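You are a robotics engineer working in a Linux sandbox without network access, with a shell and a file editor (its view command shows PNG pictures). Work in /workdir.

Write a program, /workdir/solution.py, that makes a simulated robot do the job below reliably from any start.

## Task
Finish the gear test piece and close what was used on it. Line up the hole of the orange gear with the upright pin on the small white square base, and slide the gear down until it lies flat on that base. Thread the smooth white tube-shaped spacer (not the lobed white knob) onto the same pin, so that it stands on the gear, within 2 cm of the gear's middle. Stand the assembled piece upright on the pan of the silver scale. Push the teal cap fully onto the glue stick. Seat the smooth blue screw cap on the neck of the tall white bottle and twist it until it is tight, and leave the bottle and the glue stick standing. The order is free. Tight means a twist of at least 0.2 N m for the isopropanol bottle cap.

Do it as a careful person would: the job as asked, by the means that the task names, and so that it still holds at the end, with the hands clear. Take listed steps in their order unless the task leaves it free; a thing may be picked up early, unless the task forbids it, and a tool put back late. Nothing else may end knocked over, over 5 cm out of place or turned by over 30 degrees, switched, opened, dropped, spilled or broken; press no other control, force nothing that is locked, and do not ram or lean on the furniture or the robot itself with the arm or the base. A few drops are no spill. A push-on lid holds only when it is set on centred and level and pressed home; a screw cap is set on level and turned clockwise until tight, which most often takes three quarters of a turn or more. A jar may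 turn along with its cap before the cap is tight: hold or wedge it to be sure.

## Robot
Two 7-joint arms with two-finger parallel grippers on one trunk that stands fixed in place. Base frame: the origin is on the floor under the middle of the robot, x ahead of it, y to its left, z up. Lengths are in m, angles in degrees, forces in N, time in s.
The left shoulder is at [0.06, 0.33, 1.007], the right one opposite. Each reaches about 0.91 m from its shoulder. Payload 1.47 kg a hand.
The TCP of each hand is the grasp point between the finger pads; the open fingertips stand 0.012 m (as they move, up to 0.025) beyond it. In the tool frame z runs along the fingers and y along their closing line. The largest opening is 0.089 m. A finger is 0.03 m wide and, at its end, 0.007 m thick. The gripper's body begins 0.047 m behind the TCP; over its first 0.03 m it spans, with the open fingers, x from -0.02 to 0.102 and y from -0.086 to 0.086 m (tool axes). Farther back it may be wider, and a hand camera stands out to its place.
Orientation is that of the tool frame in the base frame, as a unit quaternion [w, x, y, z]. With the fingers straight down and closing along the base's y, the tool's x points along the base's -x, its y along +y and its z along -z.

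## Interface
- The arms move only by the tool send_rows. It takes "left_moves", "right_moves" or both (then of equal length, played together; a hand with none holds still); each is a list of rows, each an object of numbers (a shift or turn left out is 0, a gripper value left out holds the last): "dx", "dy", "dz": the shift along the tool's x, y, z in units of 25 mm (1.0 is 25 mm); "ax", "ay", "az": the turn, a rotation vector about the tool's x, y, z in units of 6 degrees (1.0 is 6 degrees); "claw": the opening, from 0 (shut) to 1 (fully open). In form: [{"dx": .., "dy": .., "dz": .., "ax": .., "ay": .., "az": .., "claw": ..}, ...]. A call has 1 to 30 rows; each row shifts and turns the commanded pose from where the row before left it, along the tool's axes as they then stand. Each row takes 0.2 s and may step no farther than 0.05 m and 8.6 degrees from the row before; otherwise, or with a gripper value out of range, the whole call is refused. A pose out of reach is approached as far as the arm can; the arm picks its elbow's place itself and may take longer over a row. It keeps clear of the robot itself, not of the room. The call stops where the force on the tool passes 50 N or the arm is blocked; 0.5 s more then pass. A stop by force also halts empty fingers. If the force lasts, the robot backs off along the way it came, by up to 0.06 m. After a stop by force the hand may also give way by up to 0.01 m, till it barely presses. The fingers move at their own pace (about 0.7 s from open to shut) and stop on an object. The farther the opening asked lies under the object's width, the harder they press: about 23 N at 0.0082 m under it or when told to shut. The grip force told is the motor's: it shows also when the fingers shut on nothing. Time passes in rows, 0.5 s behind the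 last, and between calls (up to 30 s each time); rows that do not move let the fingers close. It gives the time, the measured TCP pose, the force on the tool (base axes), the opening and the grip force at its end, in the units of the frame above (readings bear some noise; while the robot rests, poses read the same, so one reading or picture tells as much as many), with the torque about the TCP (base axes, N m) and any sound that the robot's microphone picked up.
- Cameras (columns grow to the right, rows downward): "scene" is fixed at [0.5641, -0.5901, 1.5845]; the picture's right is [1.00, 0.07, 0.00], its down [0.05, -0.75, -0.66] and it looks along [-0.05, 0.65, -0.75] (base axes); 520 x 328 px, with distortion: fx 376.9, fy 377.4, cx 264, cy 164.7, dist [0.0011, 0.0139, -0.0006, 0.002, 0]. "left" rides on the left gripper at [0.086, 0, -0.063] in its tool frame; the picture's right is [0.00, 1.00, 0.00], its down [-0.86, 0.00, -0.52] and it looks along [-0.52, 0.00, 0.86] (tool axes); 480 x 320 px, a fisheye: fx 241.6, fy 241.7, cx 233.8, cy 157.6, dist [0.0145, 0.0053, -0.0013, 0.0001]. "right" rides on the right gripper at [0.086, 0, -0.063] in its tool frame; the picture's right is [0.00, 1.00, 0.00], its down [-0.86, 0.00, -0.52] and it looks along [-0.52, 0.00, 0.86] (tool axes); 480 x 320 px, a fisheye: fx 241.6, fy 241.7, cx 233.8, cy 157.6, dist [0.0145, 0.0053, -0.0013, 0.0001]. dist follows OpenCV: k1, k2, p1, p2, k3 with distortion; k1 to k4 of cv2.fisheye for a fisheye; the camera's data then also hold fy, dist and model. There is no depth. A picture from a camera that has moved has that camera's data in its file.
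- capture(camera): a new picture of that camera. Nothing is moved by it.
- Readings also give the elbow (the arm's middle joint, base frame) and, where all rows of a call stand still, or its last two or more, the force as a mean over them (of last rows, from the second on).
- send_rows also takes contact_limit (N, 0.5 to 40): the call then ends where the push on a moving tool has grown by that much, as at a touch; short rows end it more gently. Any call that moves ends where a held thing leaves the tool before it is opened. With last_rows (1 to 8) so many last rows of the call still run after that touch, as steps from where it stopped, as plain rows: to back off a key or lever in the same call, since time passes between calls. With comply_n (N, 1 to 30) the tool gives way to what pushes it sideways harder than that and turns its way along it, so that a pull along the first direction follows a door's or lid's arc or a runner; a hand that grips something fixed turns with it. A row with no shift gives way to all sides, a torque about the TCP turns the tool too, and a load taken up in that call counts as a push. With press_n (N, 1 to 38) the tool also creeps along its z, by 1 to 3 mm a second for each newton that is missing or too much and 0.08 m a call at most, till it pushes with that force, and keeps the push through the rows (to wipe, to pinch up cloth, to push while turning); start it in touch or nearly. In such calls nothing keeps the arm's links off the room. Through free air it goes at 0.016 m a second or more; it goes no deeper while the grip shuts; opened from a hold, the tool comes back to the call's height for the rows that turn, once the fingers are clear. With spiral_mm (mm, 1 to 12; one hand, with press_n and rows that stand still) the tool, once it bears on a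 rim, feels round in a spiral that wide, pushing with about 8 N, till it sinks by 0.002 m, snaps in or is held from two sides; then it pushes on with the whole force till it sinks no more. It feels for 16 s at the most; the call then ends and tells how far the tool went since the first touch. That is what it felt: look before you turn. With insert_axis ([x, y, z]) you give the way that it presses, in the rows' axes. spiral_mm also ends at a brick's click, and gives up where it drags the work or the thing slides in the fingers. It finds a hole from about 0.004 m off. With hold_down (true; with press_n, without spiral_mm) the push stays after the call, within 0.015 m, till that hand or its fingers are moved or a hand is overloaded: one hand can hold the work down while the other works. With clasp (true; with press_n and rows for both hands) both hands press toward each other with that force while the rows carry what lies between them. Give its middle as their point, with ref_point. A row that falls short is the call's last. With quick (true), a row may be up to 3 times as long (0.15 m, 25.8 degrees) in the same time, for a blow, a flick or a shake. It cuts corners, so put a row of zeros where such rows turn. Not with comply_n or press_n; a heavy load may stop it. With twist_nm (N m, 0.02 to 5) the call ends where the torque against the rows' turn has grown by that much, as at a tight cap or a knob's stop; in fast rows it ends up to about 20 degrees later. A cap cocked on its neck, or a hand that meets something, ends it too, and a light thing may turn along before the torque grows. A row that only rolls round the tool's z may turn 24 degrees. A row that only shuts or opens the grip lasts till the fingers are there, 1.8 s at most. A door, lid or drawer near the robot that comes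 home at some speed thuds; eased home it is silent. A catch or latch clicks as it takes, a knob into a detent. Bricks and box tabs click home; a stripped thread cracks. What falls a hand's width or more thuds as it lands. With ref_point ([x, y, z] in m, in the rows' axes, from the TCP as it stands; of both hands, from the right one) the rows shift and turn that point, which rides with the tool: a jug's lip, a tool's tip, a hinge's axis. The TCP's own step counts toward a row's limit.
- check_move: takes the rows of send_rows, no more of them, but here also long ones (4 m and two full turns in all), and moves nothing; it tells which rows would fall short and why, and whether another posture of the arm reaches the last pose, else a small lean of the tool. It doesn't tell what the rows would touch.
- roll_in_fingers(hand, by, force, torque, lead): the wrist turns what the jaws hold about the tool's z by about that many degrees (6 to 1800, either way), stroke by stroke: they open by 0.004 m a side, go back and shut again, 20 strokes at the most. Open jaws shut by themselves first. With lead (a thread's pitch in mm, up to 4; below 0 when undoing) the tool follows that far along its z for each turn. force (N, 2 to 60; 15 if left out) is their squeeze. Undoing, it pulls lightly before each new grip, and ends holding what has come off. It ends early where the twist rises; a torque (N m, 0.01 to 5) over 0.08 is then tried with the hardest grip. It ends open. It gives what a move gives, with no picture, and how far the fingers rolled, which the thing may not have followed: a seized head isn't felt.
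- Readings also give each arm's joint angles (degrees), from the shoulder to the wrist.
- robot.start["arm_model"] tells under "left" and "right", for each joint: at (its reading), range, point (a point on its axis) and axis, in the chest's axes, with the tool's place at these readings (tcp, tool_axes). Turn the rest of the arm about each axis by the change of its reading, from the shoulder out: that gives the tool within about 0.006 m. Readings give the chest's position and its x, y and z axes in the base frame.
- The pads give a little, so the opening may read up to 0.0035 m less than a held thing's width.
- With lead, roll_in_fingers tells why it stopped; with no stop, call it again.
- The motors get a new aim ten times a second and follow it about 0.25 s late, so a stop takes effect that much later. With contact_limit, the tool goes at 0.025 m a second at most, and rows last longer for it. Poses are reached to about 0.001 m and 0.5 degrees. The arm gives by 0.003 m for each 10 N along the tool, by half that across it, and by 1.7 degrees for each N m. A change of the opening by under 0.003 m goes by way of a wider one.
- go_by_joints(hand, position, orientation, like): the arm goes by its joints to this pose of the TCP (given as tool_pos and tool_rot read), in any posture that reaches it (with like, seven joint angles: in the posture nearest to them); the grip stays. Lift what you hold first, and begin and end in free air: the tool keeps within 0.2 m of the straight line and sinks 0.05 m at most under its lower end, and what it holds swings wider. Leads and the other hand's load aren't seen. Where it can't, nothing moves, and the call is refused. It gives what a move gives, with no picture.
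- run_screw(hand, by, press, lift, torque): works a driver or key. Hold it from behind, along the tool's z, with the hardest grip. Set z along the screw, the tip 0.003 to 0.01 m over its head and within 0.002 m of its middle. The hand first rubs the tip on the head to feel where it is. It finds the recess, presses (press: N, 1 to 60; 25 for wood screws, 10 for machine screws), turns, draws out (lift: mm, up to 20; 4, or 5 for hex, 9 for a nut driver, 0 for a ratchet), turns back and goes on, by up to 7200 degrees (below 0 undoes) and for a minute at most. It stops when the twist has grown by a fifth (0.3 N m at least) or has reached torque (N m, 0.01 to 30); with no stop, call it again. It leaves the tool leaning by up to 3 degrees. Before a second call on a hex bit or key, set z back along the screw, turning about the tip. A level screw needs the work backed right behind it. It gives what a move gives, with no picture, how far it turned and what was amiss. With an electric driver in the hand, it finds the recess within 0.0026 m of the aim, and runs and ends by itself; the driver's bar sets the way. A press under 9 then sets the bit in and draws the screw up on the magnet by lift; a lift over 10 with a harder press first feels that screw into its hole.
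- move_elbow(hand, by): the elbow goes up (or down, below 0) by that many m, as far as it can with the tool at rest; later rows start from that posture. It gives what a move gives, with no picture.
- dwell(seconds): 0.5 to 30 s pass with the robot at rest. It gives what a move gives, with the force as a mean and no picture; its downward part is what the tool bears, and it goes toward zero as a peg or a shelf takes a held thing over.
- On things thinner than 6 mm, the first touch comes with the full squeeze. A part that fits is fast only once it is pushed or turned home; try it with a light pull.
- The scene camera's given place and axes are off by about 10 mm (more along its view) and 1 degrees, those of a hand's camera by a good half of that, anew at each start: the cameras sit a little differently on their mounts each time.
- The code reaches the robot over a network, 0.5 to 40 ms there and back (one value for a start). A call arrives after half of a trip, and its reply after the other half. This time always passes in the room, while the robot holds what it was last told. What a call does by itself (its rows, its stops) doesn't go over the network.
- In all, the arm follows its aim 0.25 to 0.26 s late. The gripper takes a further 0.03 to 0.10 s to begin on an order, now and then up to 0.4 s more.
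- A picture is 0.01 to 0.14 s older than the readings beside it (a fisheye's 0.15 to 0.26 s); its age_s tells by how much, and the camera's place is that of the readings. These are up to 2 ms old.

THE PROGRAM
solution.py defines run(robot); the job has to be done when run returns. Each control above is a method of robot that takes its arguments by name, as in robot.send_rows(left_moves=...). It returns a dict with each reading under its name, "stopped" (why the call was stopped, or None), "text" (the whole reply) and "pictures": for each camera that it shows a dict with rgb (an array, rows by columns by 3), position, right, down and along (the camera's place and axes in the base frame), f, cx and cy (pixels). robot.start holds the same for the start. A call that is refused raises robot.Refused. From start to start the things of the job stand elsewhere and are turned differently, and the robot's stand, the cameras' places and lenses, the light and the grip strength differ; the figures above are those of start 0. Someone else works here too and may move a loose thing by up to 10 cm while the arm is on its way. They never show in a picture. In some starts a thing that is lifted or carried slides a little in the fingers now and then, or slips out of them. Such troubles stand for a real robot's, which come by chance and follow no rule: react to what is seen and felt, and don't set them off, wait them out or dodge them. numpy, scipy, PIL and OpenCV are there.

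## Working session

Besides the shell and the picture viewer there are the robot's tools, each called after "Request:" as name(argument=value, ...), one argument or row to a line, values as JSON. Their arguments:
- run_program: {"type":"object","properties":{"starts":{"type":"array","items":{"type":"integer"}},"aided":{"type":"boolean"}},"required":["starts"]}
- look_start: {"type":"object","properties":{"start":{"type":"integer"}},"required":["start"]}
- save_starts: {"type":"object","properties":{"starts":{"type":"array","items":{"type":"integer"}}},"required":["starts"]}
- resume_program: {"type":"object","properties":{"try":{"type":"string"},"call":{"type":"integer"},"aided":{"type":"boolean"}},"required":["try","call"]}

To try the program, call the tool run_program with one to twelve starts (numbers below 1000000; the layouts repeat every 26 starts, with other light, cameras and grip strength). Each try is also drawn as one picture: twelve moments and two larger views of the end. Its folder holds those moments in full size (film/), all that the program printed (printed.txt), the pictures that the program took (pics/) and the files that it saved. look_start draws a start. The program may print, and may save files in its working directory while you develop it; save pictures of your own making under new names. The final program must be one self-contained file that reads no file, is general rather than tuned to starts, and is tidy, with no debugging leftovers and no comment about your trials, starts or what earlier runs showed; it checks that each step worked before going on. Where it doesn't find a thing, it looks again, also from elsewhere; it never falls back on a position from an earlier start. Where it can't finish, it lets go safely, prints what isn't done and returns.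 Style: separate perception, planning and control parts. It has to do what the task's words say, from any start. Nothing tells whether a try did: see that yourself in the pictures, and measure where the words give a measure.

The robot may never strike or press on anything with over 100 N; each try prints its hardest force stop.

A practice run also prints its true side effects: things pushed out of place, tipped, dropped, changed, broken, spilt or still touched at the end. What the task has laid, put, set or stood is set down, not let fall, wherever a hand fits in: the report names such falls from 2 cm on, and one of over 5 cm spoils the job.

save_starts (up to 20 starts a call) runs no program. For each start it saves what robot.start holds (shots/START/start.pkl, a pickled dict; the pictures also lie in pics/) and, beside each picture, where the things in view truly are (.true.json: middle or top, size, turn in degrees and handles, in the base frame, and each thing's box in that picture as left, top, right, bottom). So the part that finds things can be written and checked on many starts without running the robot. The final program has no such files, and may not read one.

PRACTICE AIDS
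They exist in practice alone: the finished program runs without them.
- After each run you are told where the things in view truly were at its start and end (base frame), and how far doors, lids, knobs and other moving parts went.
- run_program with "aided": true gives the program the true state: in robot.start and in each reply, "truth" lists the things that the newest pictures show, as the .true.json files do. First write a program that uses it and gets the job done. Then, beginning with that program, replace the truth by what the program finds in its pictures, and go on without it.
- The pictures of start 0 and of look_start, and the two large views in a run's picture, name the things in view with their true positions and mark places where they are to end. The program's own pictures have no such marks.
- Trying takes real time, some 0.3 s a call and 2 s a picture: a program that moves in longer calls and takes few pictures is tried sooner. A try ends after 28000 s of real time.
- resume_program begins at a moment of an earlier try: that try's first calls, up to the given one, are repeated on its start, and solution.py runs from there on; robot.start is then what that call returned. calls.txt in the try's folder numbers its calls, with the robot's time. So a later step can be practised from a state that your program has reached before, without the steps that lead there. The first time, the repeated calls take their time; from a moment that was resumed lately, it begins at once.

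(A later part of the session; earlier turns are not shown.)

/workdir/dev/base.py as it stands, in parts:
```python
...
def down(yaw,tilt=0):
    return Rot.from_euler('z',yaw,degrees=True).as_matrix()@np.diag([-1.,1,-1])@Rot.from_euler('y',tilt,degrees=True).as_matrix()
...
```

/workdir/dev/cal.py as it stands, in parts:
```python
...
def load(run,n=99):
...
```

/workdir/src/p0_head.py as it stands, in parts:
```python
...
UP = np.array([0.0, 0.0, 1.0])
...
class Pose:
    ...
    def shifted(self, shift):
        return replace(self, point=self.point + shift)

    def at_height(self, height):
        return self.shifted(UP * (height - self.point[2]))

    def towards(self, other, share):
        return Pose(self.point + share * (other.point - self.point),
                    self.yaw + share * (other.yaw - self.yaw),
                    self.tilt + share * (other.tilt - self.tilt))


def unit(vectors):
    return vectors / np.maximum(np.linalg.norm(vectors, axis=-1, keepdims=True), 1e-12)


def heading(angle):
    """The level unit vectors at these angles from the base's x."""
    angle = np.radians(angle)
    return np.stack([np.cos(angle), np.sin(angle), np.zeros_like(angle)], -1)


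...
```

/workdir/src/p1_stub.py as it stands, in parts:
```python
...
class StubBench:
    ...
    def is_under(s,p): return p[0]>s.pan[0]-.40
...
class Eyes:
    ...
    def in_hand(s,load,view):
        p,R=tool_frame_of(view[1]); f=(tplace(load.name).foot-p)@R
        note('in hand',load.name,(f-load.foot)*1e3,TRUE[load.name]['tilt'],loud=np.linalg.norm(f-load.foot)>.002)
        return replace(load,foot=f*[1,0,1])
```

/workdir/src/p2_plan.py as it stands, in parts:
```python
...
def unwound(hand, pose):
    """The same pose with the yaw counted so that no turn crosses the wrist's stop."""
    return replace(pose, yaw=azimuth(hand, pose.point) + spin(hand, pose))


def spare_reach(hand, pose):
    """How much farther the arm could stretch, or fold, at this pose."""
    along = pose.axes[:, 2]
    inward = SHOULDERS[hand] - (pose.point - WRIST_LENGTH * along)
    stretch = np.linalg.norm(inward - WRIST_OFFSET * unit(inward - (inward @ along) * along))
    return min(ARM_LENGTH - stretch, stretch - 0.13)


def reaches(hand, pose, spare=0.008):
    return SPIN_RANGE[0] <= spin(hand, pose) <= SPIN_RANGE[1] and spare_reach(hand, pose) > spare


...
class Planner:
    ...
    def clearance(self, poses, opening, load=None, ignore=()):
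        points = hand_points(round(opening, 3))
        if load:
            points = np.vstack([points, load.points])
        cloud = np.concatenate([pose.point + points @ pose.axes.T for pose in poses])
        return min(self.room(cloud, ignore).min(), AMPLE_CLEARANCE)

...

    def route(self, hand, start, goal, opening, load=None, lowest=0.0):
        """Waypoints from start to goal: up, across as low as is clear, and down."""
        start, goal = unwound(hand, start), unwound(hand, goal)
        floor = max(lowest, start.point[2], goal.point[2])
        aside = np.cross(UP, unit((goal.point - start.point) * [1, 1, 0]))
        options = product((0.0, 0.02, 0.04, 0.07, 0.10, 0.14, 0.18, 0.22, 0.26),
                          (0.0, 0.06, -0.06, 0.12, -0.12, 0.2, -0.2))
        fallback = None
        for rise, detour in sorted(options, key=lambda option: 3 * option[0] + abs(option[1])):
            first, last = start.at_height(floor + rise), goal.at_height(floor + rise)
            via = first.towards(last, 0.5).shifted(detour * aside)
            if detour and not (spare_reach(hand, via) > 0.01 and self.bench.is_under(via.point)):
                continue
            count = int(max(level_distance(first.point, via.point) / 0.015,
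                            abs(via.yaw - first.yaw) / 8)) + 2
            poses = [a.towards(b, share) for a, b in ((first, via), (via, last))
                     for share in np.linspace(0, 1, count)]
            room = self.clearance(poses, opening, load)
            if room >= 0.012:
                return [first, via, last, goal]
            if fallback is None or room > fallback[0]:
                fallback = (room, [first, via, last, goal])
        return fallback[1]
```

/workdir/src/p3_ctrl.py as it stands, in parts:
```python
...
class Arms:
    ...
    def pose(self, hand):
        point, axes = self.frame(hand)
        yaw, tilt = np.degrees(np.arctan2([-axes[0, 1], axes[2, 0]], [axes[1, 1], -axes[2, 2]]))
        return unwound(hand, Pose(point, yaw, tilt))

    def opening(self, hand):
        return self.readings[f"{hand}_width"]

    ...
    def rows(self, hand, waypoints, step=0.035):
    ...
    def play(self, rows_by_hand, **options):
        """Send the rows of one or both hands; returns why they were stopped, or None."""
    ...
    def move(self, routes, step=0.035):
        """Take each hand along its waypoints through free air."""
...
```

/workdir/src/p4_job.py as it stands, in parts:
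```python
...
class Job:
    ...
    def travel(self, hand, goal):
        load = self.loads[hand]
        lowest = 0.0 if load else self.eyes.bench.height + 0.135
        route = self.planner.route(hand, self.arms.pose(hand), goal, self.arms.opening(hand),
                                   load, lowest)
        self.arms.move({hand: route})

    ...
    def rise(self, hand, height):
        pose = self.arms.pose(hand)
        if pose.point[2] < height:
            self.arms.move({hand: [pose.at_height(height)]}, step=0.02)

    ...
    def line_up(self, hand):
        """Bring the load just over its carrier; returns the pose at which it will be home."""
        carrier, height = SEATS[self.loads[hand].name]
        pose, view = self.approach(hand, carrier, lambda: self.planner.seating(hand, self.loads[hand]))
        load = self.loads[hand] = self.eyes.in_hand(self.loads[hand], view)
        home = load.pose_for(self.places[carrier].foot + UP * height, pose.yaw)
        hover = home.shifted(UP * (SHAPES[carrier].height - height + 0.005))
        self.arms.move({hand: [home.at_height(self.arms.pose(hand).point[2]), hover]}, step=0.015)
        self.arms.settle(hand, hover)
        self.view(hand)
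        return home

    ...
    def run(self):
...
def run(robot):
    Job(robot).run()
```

```bash
cd /workdir && tail -5 runs/011_start0/notes.txt | cut -c1-220; python3 - <<'EOF'
import pickle
for run in('011_start0','011_start5'):
    s,log=pickle.load(open(f'runs/{run}/log.pkl','rb'))
    h='left' if run[-1]=='0' else 'right'
    for i,(n,k,r,st) in enumerate(log):
        if n=='send_rows' and h+'_moves' in k and ('travel' in st or 'survey' in st): print(i+1,st[-3:-1],r[h+'_tool_pos'],r[h+'_joint angles'],r[h+'_elbow'])
    print(log[-2][2]['text'][:600])
EOF
```

```text
87 send_rows run/thread_on_pin/release/rise/move  | l t95.3 [0.6234, -0.0755, 0.8441] F[-0.5, -0.7, -0.8] Tz0.02 w0.0479 j7 28.7  
88 send_rows run/thread_on_pin/confirm/move  | l t96.4 [0.5846, -0.0673, 0.8661] F[-0.5, -0.5, -0.1] Tz0.02 w0.0479 j7 30.7  
90 capture run/thread_on_pin/confirm/observe/view/picture {'camera': 'left'}
91 send_rows run/weigh_piece/fetch/pick/park/travel/move  | l t99.2 [0.5839, -0.0675, 1.053] F[0.3, -0.6, -0.8] Tz-0.05 w0.0479 j7 28.5  
92 send_rows run/recover/rise/move  | l t100.0 [0.5822, -0.067, 1.0587] F[-0.4, 0.1, -0.6] Tz0.0 w0.0479 j7 28.4  
1 ['run', 'survey'] [0.4377, 0.1806, 1.0689] [42.0, -14.9, -17.7, 114.9, -4.6, 79.4, -114.2] [0.0477, 0.3622, 1.2996]
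6 ['run', 'survey'] [0.4593, 0.3611, 1.0321] [25.5, -17.2, -26.2, 121.9, -8.0, 73.6, -87.6] [0.0325, 0.3685, 1.3003]
11 ['run', 'survey'] [0.5001, 0.1611, 1.0283] [31.2, -7.4, -12.5, 116.9, 5.9, 63.0, -43.5] [0.0768, 0.3296, 1.3043]
16 ['run', 'survey'] [0.3993, 0.2006, 1.0724] [23.2, -34.7, -0.1, 135.2, -4.4, 64.9, 14.6] [-0.055, 0.3832, 1.2769]
21 ['run', 'survey'] [0.5183, 0.15, 1.05] [18.4, -16.9, 5.4, 131.4, -12.1, 37.8, 26.7] [0.0259, 0.3342, 1.3025]
26 ['run', 'survey'] [0.4402, 0.3791, 1.0508] [6.4, -34.5, -8.9, 140.1, -14.1, 55.7, 24.4] [-0.0615, 0.3562, 1.2772]
31 ['run', 'survey'] [0.4489, 0.2217, 1.0323] [1.7, -14.9, 12.5, 121.3, 3.1, 73.3, 97.9] [0.0342, 0.3182, 1.3064]
38 ['approach', 'travel'] [0.5318, 0.1472, 0.829] [9.6, 17.8, 12.0, 118.9, -5.1, 43.7, 5.5] [0.1964, 0.2937, 1.2702]
49 ['approach', 'travel'] [0.5836, -0.0684, 0.8649] [29.5, 43.5, 11.7, 71.9, -8.8, 65.3, 31.4] [0.2633, 0.2019, 1.1858]
63 ['approach', 'travel'] [0.4384, 0.2169, 0.8454] [4.6, -2.8, 12.2, 142.2, 0.8, 40.9, -61.7] [0.0956, 0.3174, 1.3037]
74 ['approach', 'travel'] [0.5816, -0.0694, 0.8703] [30.9, 42.8, 10.0, 72.0, -7.8, 65.6, 31.2] [0.2578, 0.2009, 1.1891]
91 ['park', 'travel'] [0.5839, -0.0675, 1.053] [35.3, 52.0, 8.4, 25.2, -7.4, 102.5, 28.5] [0.2703, 0.1694, 1.1447]
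clock: 99.2
left_tool_pos: [0.5839, -0.0675, 1.053]
left_tool_rot: [-0.001, 0.996, -0.091, 0.007]
left_force: [0.3, -0.6, -0.8]
left_wrist_torque: [-0.02, 0.01, -0.05]
left_width: 0.0479
left_finger_force: 0.1
left_joint angles: [35.3, 52.0, 8.4, 25.2, -7.4, 102.5, 28.5]
left_elbow: [0.2703, 0.1694, 1.1447]
left hand out of reach, approached as far as the arm can: row 6 (row 6: the arm is stretched; short by 0.022 m and 0.0 degrees)
right_tool_pos: [0.3075, -0.5522, 1.1081]
right_tool_rot: [0.002, 1.0, -0.001, 0.003]
right_force: [0.5, -0.4, -1.1]
right_wrist_torque: [0.02, 0.05, -0.01]
right_
1 ['run', 'survey'] [0.4414, -0.1812, 1.0703] [48.0, -14.6, -23.2, 113.8, -5.8, 80.0, -113.4] [0.0562, -0.3651, 1.3002]
6 ['run', 'survey'] [0.4573, -0.3608, 1.0278] [30.8, -18.3, -30.8, 122.7, -9.7, 73.4, -85.5] [0.029, -0.3752, 1.2974]
11 ['run', 'survey'] [0.5051, -0.1593, 1.0284] [36.3, -6.6, -17.2, 115.9, 4.8, 62.9, -43.0] [0.0846, -0.3355, 1.3044]
16 ['run', 'survey'] [0.3979, -0.1999, 1.0707] [27.6, -35.1, -3.4, 135.7, -6.5, 64.8, 17.1] [-0.0512, -0.3892, 1.2764]
21 ['run', 'survey'] [0.5172, -0.152, 1.0466] [22.7, -17.0, 1.3, 132.1, -14.8, 37.4, 28.5] [0.0264, -0.3454, 1.3033]
26 ['run', 'survey'] [0.4398, -0.3817, 1.0519] [10.6, -35.1, -12.7, 139.8, -16.5, 56.4, 26.0] [-0.0616, -0.3682, 1.2771]
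31 ['run', 'survey'] [0.4527, -0.2176, 1.0282] [6.8, -13.4, 8.3, 120.7, 2.0, 72.9, 99.4] [0.0445, -0.3246, 1.3054]
38 ['approach', 'travel'] [0.3406, -0.0945, 0.8274] [36.1, -5.3, 4.0, 148.7, 0.7, 36.8, -26.4] [0.0768, -0.3123, 1.3026]
42 ['approach', 'travel'] [0.378, -0.0017, 0.8281] [36.6, 10.0, 9.4, 129.8, -2.9, 40.6, 4.4] [0.1351, -0.2613, 1.2878]
53 ['approach', 'travel'] [0.3259, 0.1757, 0.8659] [54.6, 25.4, 8.9, 100.6, -4.8, 54.3, 45.5] [0.1518, -0.1828, 1.2478]
70 ['park', 'travel'] [0.3067, -0.5162, 1.1071] [28.0, -48.3, -38.2, 121.3, -28.1, 98.8, -5.0] [-0.0932, -0.4489, 1.2322]
71 ['park', 'travel'] [0.3062, -0.5481, 1.1081] [27.9, -46.8, -42.0, 118.4, -29.7, 98.4, -8.4] [-0.0884, -0.4479, 1.2346]
107 ['approach', 'travel'] [0.3992, 0.1674, 0.9173] [73.6, 29.9, -22.9, 87.0, 12.2, 65.7, -101.8] [0.1331, -0.1548, 1.2346]
108 ['approach', 'travel'] [0.399, 0.1652, 0.8532] [73.9, 33.6, -22.7, 92.4, 14.7, 57.1, -103.5] [0.1358, -0.1391, 1.2249]
121 ['weigh_piece', 'travel'] [0.6896, -0.1014, 0.8129] [44.8, 58.3, -43.3, 66.9, 38.6, 69.0, -17.6] [0.2767, -0.1658, 1.1276]
130 ['park', 'travel'] [0.6922, -0.1015, 1.0102] [26.5, 60.2, -37.7, 20.3, 32.8, 103.5, -6.3] [0.3199, -0.2361, 1.1158]
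clock: 159.2
left_tool_pos: [0.3096, 0.5491, 1.1379]
left_tool_rot: [0.0, 1.0, -0.003, 0.001]
left_force: [0.7, 0.1, -0.4]
left_wrist_torque: [0.0, -0.02, -0.01]
left_width: 0.048
left_finger_force: 0.0
left_joint angles: [13.6, -36.1, -35.4, 113.0, -20.1, 97.2, -19.2]
left_elbow: [-0.0711, 0.3885, 1.2684]
right_tool_pos: [0.6917, -0.1016, 1.0097]
right_tool_rot: [0.003, 0.985, 0.171, -0.005]
right_force: [0.9, 0.1, 0.4]
right_wrist_torque: [0.02, -0.02, 0.0]
right_width: 0.0779
right_finger_force: 0.0
right_joint angles: [27.3, 59.4, -37.9, 22.4, 32.5, 102.8, -6.3]
right_elbow: [0.3205, -0.23
```

```bash
cd /workdir/src && python3 - <<'EOF'
s=open('p2_plan.py').read()
i=s.index('    def route(')
s=s[:i]+'''    def route(self, hand, start, goal, opening, load, level):
        """Waypoints from start to goal: up, across as near the wanted level as is clear, down."""
        start, goal = unwound(hand, start), unwound(hand, goal)
        aside = np.cross(UP, unit((goal.point - start.point) * [1, 1, 0]))
        options = product((0.0, 0.02, 0.04, 0.07, 0.10, 0.14, 0.18, 0.22, 0.26, -0.04, -0.08, -0.14),
                          (0.0, 0.06, -0.06, 0.12, -0.12, 0.2, -0.2))
        best = (-np.inf, [goal])
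        for rise, detour in sorted(options, key=lambda option: 3 * abs(option[0]) + abs(option[1])):
            first = start.at_height(max(level + rise, start.point[2]))
            last = goal.at_height(max(level + rise, goal.point[2]))
            via = first.towards(last, 0.5).shifted(detour * aside)
            if min(spare_reach(hand, pose) for pose in (first, via, last)) < 0.002:
                continue
            if detour and not self.bench.is_under(via.point):
                continue
            count = int(max(np.linalg.norm(first.point - via.point) / 0.015,
                            abs(via.yaw - first.yaw) / 8)) + 2
            poses = [a.towards(b, share) for a, b in ((first, via), (via, last))
                     for share in np.linspace(0, 1, count)]
            room = self.clearance(poses, opening, load)
            if room > best[0]:
                best = (room, [first, via, last, goal])
            if room >= 0.012:
                break
        return best[1]


'''
open('p2_plan.py','w').write(s)
s=open('p4_job.py').read()
s=s.replace('''        lowest = 0.0 if load else self.eyes.bench.height + 0.135
        route = self.planner.route(hand, self.arms.pose(hand), goal, self.arms.opening(hand),
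                                   load, lowest)''','''        level = goal.point[2] if load else self.eyes.bench.height + 0.135
        route = self.planner.route(hand, self.arms.pose(hand), goal, self.arms.opening(hand),
                                   load, level)''')
s=s.replace('''        if pose.point[2] < height:
            self.arms.move({hand: [pose.at_height(height)]}, step=0.02)''','''        if pose.point[2] < height:
            self.arms.play({hand: self.arms.rows(hand, [pose.at_height(height)], 0.02)})''')
open('p4_job.py','w').write(s)
EOF
cat p0_head.py p1_stub.py p2_plan.py p3_ctrl.py p4_job.py dev_wrap.py > ../solution.py
```

```text
(no output)
```

Request:
run_program(
  starts=[0,5],
  aided=true,
)

```text
start 0: the program ran to its end; ended at 314 s after 237 calls; force stops 0; side effects: none; picture: runs/012_start0/film.png
truly, at the start (base frame, m): printed gear middle [0.572, 0.132, 0.768], turned 91.0 degrees; test axle foot top [0.624, -0.076, 0.767], turned -74.0 degrees; printed spacer middle [0.447, 0.176, 0.772], turned 162.0 degrees; printed test axle middle [0.624, -0.076, 0.782], turned -74.0 degrees; kitchen scale pan top [0.808, -0.1, 0.778], turned -90.0 degrees; glue stick middle [0.413, 0.102, 0.803], turned 135.0 degrees; isopropanol bottle middle [0.587, -0.285, 0.851], turned 164.0 degrees; glue stick cap middle [0.5, 0.28, 0.774], turned -90.0 degrees; isopropanol bottle cap middle [0.55, -0.2, 0.768], turned -90.0 degrees
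truly, at the end (base frame, m): printed gear middle [0.79, -0.099, 0.794], turned 103.0 degrees; test axle foot top [0.79, -0.1, 0.785], turned -70.0 degrees; printed spacer middle [0.792, -0.1, 0.814], turned -126.0 degrees; printed test axle middle [0.79, -0.1, 0.8], turned -70.0 degrees; kitchen scale pan top [0.808, -0.1, 0.778], turned -90.0 degrees; glue stick middle [0.413, 0.102, 0.803], turned 135.0 degrees; isopropanol bottle middle [0.584, -0.285, 0.851], turned 160.0 degrees; isopropanol bottle cap middle [0.584, -0.285, 0.939], turned 22.0 degrees
truly, parts that move: kitchen scale tare button slides from 0 (shut) to 2 (open) mm: -0 at the start, -0 to -0 on the way, -0 at the end; filament dryer key slides from 0 (shut) to 3 (open) mm: -0 at the start, -0 to -0 on the way, -0 at the end

start 5: the program ran to its end; ended at 355 s after 259 calls; force stops 0; side effects: none; picture: runs/012_start5/film.png
truly, at the start (base frame, m): printed gear middle [0.357, -0.059, 0.768], turned 46.0 degrees; test axle foot top [0.363, 0.187, 0.767], turned 150.0 degrees; printed spacer middle [0.336, 0.017, 0.772], turned 40.0 degrees; printed test axle middle [0.363, 0.187, 0.782], turned 150.0 degrees; kitchen scale pan top [0.708, -0.1, 0.778], turned -90.0 degrees; glue stick middle [0.443, 0.156, 0.803], turned -55.0 degrees; isopropanol bottle middle [0.384, -0.254, 0.851], turned -177.0 degrees; isopropanol bottle cap middle [0.45, -0.2, 0.768], turned -90.0 degrees; glue stick cap middle [0.4, 0.28, 0.774], turned -90.0 degrees; kitchen scale tare button middle [0.604, -0.155, 0.779], slid to -0.0 (shut 0.0, open 0.002); printed knob middle [0.61, -0.23, 0.772], turned 12.0 degrees; sponge middle [0.6, 0.19, 0.776]
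truly, at the end (base frame, m): printed gear middle [0.695, -0.1, 0.794], turned -130.0 degrees; test axle foot top [0.693, -0.1, 0.785], turned 20.0 degrees; printed spacer middle [0.693, -0.099, 0.814], turned -99.0 degrees; printed test axle middle [0.693, -0.1, 0.8], turned 20.0 degrees; kitchen scale pan top [0.708, -0.1, 0.778], turned -90.0 degrees; glue stick middle [0.444, 0.155, 0.803], turned -55.0 degrees; isopropanol bottle middle [0.383, -0.253, 0.851], turned -180.0 degrees; isopropanol bottle cap middle [0.383, -0.253, 0.939], turned 52.0 degrees
truly, parts that move: kitchen scale tare button slides from 0 (shut) to 2 (open) mm: -0 at the start, -0 to -0 on the way, -0 at the end
cap on the glue stick: the glue cap met the stick's top
```

```bash
cd /workdir && grep -n "cap_bottle" runs/012_start0/notes.txt | sed 's/run\/cap_bottle\///' | cut -d: -f2- | cut -c1-250 | tail -42; echo; grep "cap_glue" runs/012_start5/notes.txt | grep -v capture | sed 's/run\/cap_glue_stick\///' | cut -c1-230 | tail -24; grep '#' runs/012_start*/notes.txt
```

```text
190 send_rows approach/travel/move  | r t228.5 [0.5442, -0.2838, 1.0039] F[0.4, 0.3, 0.0] Tz-0.01 w0.0334 j7 5.9  
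192 capture approach/observe/view/picture {'camera': 'right'}
193 send_rows hold_bottle/set_opening  | l t230.7 [0.3114, 0.5489, 1.109] F[0.7, 0.1, -0.3] Tz-0.01 w0.0888 j7 -26.0  
194 check_move hold_bottle/can_follow every row is in reach
195 send_rows hold_bottle/move  | l t237.0 [0.5933, -0.2069, 0.8656] F[-0.4, -0.5, 0.6] Tz0.03 w0.0888 j7 62.5  
197 capture hold_bottle/view/picture {'camera': 'left'}
198 send_rows hold_bottle/feel_towards {'contact_limit': 4.0} | l t243.6 [0.5849, -0.2757, 0.8636] F[-0.1, 0.9, 0.5] Tz0.01 w0.0888 j7 69.3  
199 send_rows hold_bottle/set_opening  | l t245.2 [0.5851, -0.2756, 0.8639] F[0.7, 0.2, 2.1] Tz0.01 w0.0677 j7 69.4  
200 send_rows line_up/approach/travel/move  | r t246.8 [0.5471, -0.285, 1.0066] F[-0.9, -0.2, 0.3] Tz-0.02 w0.0334 j7 6.3  
202 capture line_up/approach/observe/view/picture {'camera': 'right'}
203 send_rows line_up/move  | r t249.8 [0.5837, -0.2864, 0.9749] F[0.2, -0.5, 0.7] Tz0.04 w0.0334 j7 6.6  
204 send_rows line_up/settle/move  | r t250.7 [0.5833, -0.2853, 0.9761] F[0.2, 0.3, -0.4] Tz0.0 w0.0334 j7 7.6  
206 capture line_up/view/picture {'camera': 'right'}
207 send_rows feel_towards {'contact_limit': 4.0} | r t253.9 [0.5838, -0.2854, 0.9612] F[-0.3, -1.0, 0.4] Tz0.04 w0.0334 j7 6.9  stopped in row 8 (right hand): the force on the tool changed by as much as was asked; the commanded pose now lies on the 
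208 send_rows tighten {'press_n': 6.0, 'twist_nm': 0.32} | r t258.6 [0.584, -0.285, 0.9594] F[0.1, 0.7, 5.5] Tz0.05 w0.0334 j7 145.9  
209 send_rows tighten/set_opening  | r t260.0 [0.5839, -0.285, 0.9593] F[-0.2, -1.2, -0.9] Tz0.01 w0.0463 j7 146.0  
210 send_rows tighten/move  | r t266.5 [0.5839, -0.2851, 0.9566] F[0.2, -0.3, 0.6] Tz-0.01 w0.0463 j7 -65.6  
211 send_rows tighten/move  | r t268.6 [0.5838, -0.2858, 0.9553] F[0.4, 0.7, -0.2] Tz-0.03 w0.0463 j7 -116.7  
212 send_rows tighten/settle/move  | r t269.6 [0.5833, -0.2844, 0.9593] F[-0.2, -0.2, -0.6] Tz0.02 w0.0463 j7 -116.2  
213 send_rows tighten/settle/move  | r t270.5 [0.5837, -0.2854, 0.9592] F[0.7, -0.3, 0.4] Tz-0.01 w0.0463 j7 -115.8  
214 send_rows tighten/set_opening  | r t271.6 [0.584, -0.2852, 0.9595] F[0.9, 0.0, -0.1] Tz0.03 w0.0334 j7 -115.8  
215 send_rows tighten {'press_n': 6.0, 'twist_nm': 0.32} | r t277.6 [0.5842, -0.2858, 0.9581] F[0.3, 0.1, -0.6] Tz-0.21 w0.0334 j7 4.1  stopped in row 26 (right hand): the torque grew by the amount asked; the commanded pose is now the measured one
216 dwell tighten/twist {'seconds': 0.5}[[0.0, 0.04, 0.21], [0.02, 0.02, -0.24]]
217 dwell tighten/twist {'seconds': 0.5}[[-0.01, 0.05, 0.17], [0.04, 0.05, -0.23]]
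218 dwell tighten/twist {'seconds': 0.5}[[0.0, -0.02, 0.21], [-0.03, 0.04, -0.22]]
219 dwell tighten/twist {'seconds': 0.5}[[-0.01, 0.02, 0.21], [0.0, 0.02, -0.22]]
220 send_rows tighten/set_opening  | r t282.6 [0.5843, -0.2856, 0.9581] F[0.5, 0.0, -1.3] Tz-0.03 w0.0465 j7 4.1  
221 send_rows tighten/move  | r t286.7 [0.5844, -0.2854, 0.958] F[0.6, 0.1, -0.7] Tz0.01 w0.0465 j7 -117.2  
222 send_rows tighten/settle/move  | r t287.6 [0.5833, -0.2852, 0.9581] F[0.2, 0.1, 0.1] Tz-0.02 w0.0465 j7 -116.3  
223 send_rows tighten/set_opening  | r t289.0 [0.5836, -0.2851, 0.9581] F[1.1, -0.1, 0.8] Tz0.03 w0.0333 j7 -116.3  
224 send_rows tighten {'press_n': 6.0, 'twist_nm': 0.32} | r t290.0 [0.5837, -0.2853, 0.9581] F[0.8, 1.0, -0.2] Tz-0.32 w0.0333 j7 -113.1  stopped in row 3 (right hand): the torque grew by the amount asked; the commanded pose is now the measured one
225 dwell tighten/twist {'seconds': 0.5}[[-0.02, -0.02, 0.32], [-0.05, -0.03, -0.32]]
226 dwell tighten/twist {'seconds': 0.5}[[-0.05, -0.06, 0.25], [-0.06, -0.04, -0.3]]
227 dwell tighten/twist {'seconds': 0.5}[[-0.01, 0.0, 0.3], [-0.08, -0.06, -0.34]]
228 dwell tighten/twist {'seconds': 0.5}[[-0.02, -0.02, 0.28], [-0.03, -0.02, -0.32]]
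229 send_rows release/set_opening  | r t295.0 [0.5837, -0.2852, 0.9581] F[0.2, -0.7, 0.7] Tz-0.02 w0.0515 j7 -113.6  
230 send_rows release/rise  | r t296.1 [0.5834, -0.2851, 0.9804] F[0.1, 0.1, 0.6] Tz0.03 w0.0515 j7 -114.0  
231 send_rows free_bottle/set_opening  | l t297.2 [0.5851, -0.2753, 0.8638] F[0.4, 0.0, -0.2] Tz0.0 w0.0889 j7 70.2  
232 send_rows free_bottle/move  | l t303.8 [0.4278, 0.2529, 1.0628] F[1.3, 0.3, 0.1] Tz0.02 w0.0889 j7 36.1  
233 send_rows free_bottle/move  | l t307.1 [0.3101, 0.5498, 1.1093] F[-0.1, -0.2, -0.2] Tz0.02 w0.0889 j7 -27.2  
234 send_rows confirm/move  | r t308.2 [0.6053, -0.3209, 1.0039] F[0.2, -0.5, -0.3] Tz0.0 w0.0515 j7 -117.5  
236 capture confirm/observe/view/picture {'camera': 'right'}

137 send_rows fetch/pick/feel_towards {'contact_limit': 4.0} | l t182.9 [0.4003, 0.2792, 0.7935] F[0.1, 0.6, 0.1] Tz-0.01 w0.0429 j7 0.7  
138 send_rows fetch/pick/settle/move  | l t183.8 [0.4, 0.2793, 0.7935] F[0.3, -0.2, 0.6] Tz-0.01 w0.0429 j7 0.3  
139 send_rows fetch/pick/settle/move  | l t184.7 [0.4001, 0.2793, 0.7936] F[0.0, 0.3, 0.5] Tz0.01 w0.0429 j7 0.3  
140 send_rows fetch/pick/settle/move  | l t185.6 [0.399, 0.2785, 0.7938] F[-0.1, -0.6, 0.0] Tz-0.02 w0.0429 j7 1.1  
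141 send_rows fetch/pick/settle/move  | l t186.5 [0.4001, 0.2781, 0.7936] F[0.3, -0.4, 0.6] Tz-0.01 w0.0429 j7 0.4  
142 send_rows fetch/pick/settle/move  | l t187.4 [0.4002, 0.2781, 0.7937] F[0.6, 0.1, 0.6] Tz0.0 w0.0429 j7 0.4  
143 send_rows fetch/pick/set_opening  | l t188.3 [0.4002, 0.2781, 0.7938] F[0.8, 1.5, 0.6] Tz-0.01 w0.0243 j7 0.5  
146 send_rows line_up/approach/travel/move  | l t191.9 [0.4062, 0.1699, 0.9152] F[-0.8, 0.1, -0.1] Tz0.03 w0.0243 j7 7.6  
149 send_rows line_up/move  | l t194.6 [0.4422, 0.1539, 0.8868] F[-0.1, 0.4, 0.0] Tz0.01 w0.0243 j7 5.2  
150 send_rows line_up/settle/move  | l t195.5 [0.4434, 0.1544, 0.8869] F[0.0, 0.8, 0.0] Tz0.04 w0.0243 j7 5.2  
151 send_rows line_up/settle/move  | l t196.4 [0.4433, 0.1541, 0.8864] F[-0.6, 0.4, -0.7] Tz0.01 w0.0243 j7 4.4  
152 send_rows line_up/settle/move  | l t197.3 [0.4421, 0.1542, 0.8865] F[0.8, -0.7, -1.1] Tz0.0 w0.0243 j7 5.1  
153 send_rows line_up/settle/move  | l t198.3 [0.4432, 0.1552, 0.8852] F[1.0, 0.2, 0.8] Tz-0.01 w0.0243 j7 5.1  
154 send_rows line_up/settle/move  | l t199.2 [0.4426, 0.1542, 0.8868] F[-0.1, -0.4, 0.2] Tz0.03 w0.0243 j7 5.0  
157 send_rows feel_towards {'contact_limit': 4.0} | l t201.5 [0.442, 0.1543, 0.881] F[1.0, -0.9, -0.1] Tz0.0 w0.0243 j7 4.9  stopped in row 4 (left hand): the force on the tool changed by as much as was asked; the commanded pose n
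160 send_rows line_up/approach/travel/move  | l t205.2 [0.4051, 0.1682, 0.9154] F[0.1, 0.1, 0.7] Tz0.03 w0.0243 j7 7.5  
163 send_rows line_up/move  | l t207.9 [0.4427, 0.1523, 0.8886] F[0.6, -0.8, -0.1] Tz0.0 w0.0243 j7 5.4  
164 send_rows line_up/settle/move  | l t208.8 [0.4425, 0.1551, 0.8861] F[-0.5, 0.4, 0.3] Tz0.01 w0.0243 j7 4.8  
167 send_rows feel_towards {'contact_limit': 4.0} | l t211.6 [0.4435, 0.1557, 0.8736] F[-0.1, 0.6, -0.5] Tz0.01 w0.0243 j7 4.4  stopped in row 6 (left hand): the force on the tool changed by as much as was asked; the commanded pos
168 send_rows press {'press_n': 5.0} | l t214.3 [0.444, 0.1553, 0.8632] F[-1.1, -0.3, 4.6] Tz-0.02 w0.0243 j7 4.1  
169 send_rows press {'press_n': 11.0} | l t217.1 [0.4449, 0.1549, 0.8623] F[-1.4, 2.2, 11.2] Tz0.0 w0.0243 j7 4.3 snap 
170 send_rows release/set_opening  | l t218.4 [0.4445, 0.155, 0.8623] F[-0.5, 0.4, 0.6] Tz-0.01 w0.0428 j7 4.3  
171 send_rows release/rise  | l t219.5 [0.4435, 0.1554, 0.886] F[-0.1, 0.4, 0.0] Tz0.03 w0.0428 j7 4.3  
172 send_rows confirm/move  | l t220.6 [0.4056, 0.1689, 0.914] F[-0.5, 0.5, 0.5] Tz-0.01 w0.0428 j7 7.3  
runs/012_start0/notes.txt:   # in hand gear [ 0.28 -0.24  0.16] 0
runs/012_start0/notes.txt:   # in hand spacer [-0.06 -1.02  0.01] 0
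runs/012_start0/notes.txt:   # in hand glue cap [-0.18  0.19 -0.15] 0
runs/012_start0/notes.txt:   # in hand bottle cap [0.71 0.06 0.18] 0
runs/012_start5/notes.txt:   # in hand gear [ 0.58  0.63 -0.33] 1
runs/012_start5/notes.txt:   # in hand spacer [0.11 0.35 0.21] 1
runs/012_start5/notes.txt:   # in hand glue cap [0.5  1.38 0.14] 1
runs/012_start5/notes.txt:   # in hand glue cap [0.51 1.6  0.15] 1
runs/012_start5/notes.txt:   # in hand bottle cap [ 1.69  0.05 -0.69] 0
```

View /workdir/runs/012_start0/film.png

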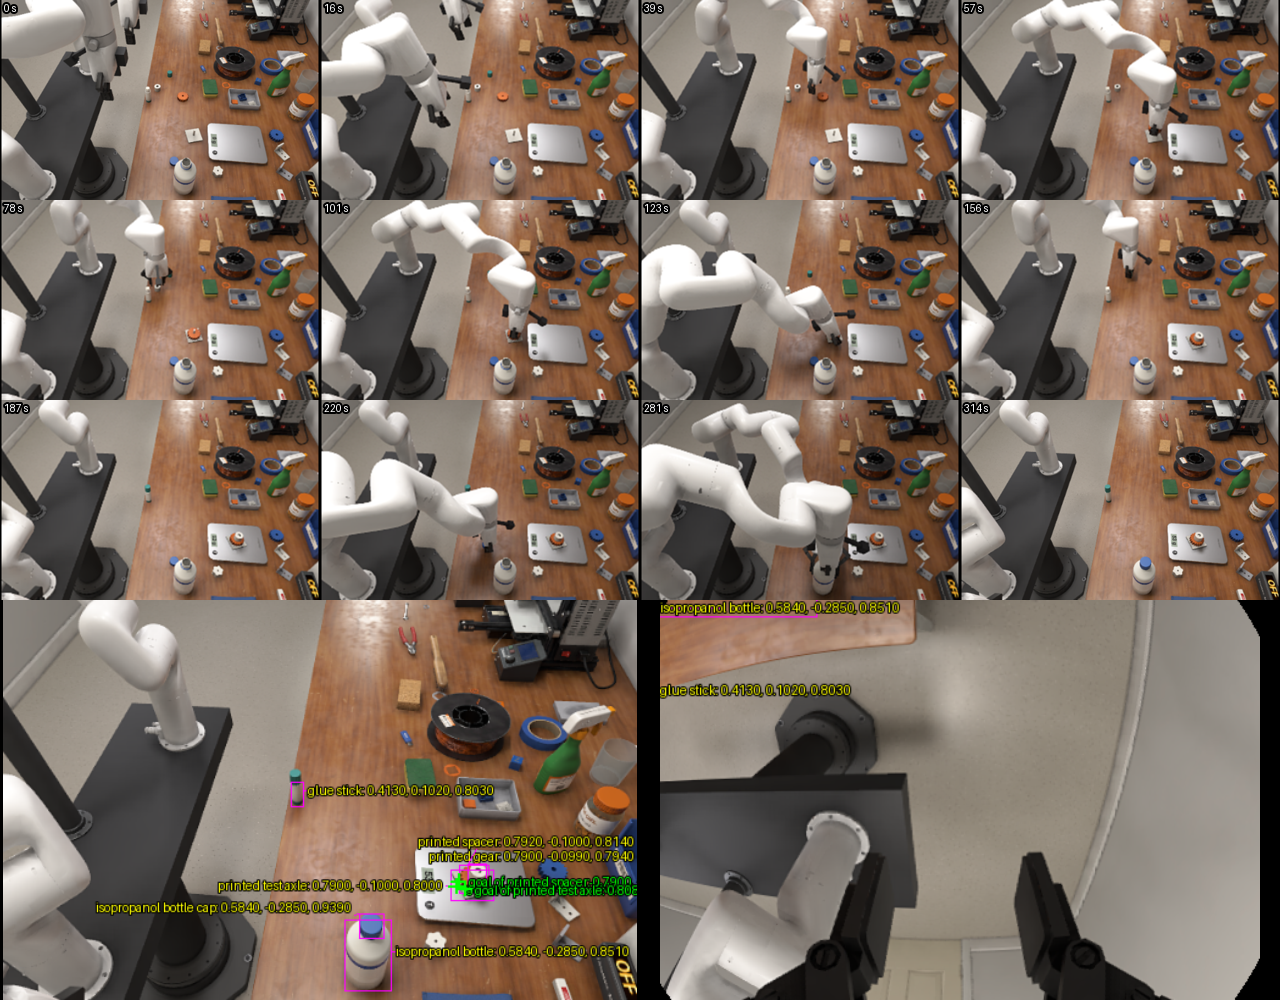

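```bash
cd /workdir/src && sed -i 's/return replace(load,foot=f\*\[1,0,1\])/return replace(load,foot=f)/' p1_stub.py && python3 - <<'EOF'
s=open('p4_job.py').read()
s=s.replace('''        load = self.loads[hand] = self.eyes.in_hand(self.loads[hand], view)
''','''        if carrier != "bottle":
            here = self.arms.pose(hand)
            for side in (1, -1):
                aside = here.shifted(0.035 * heading(here.yaw) + 0.04 * heading(here.yaw + 90 * side))
                if reaches(hand, aside) and self.planner.clearance([aside], 0.06, self.loads[hand]) > 0.015:
                    self.arms.move({hand: [aside]})
                    view = self.view(hand)
                    break
        load = self.loads[hand] = self.eyes.in_hand(self.loads[hand], view)
''')
open('p4_job.py','w').write(s)
EOF
cat p0_head.py p1_stub.py p2_plan.py p3_ctrl.py p4_job.py dev_wrap.py > ../solution.py
```

```text
(no output)
```

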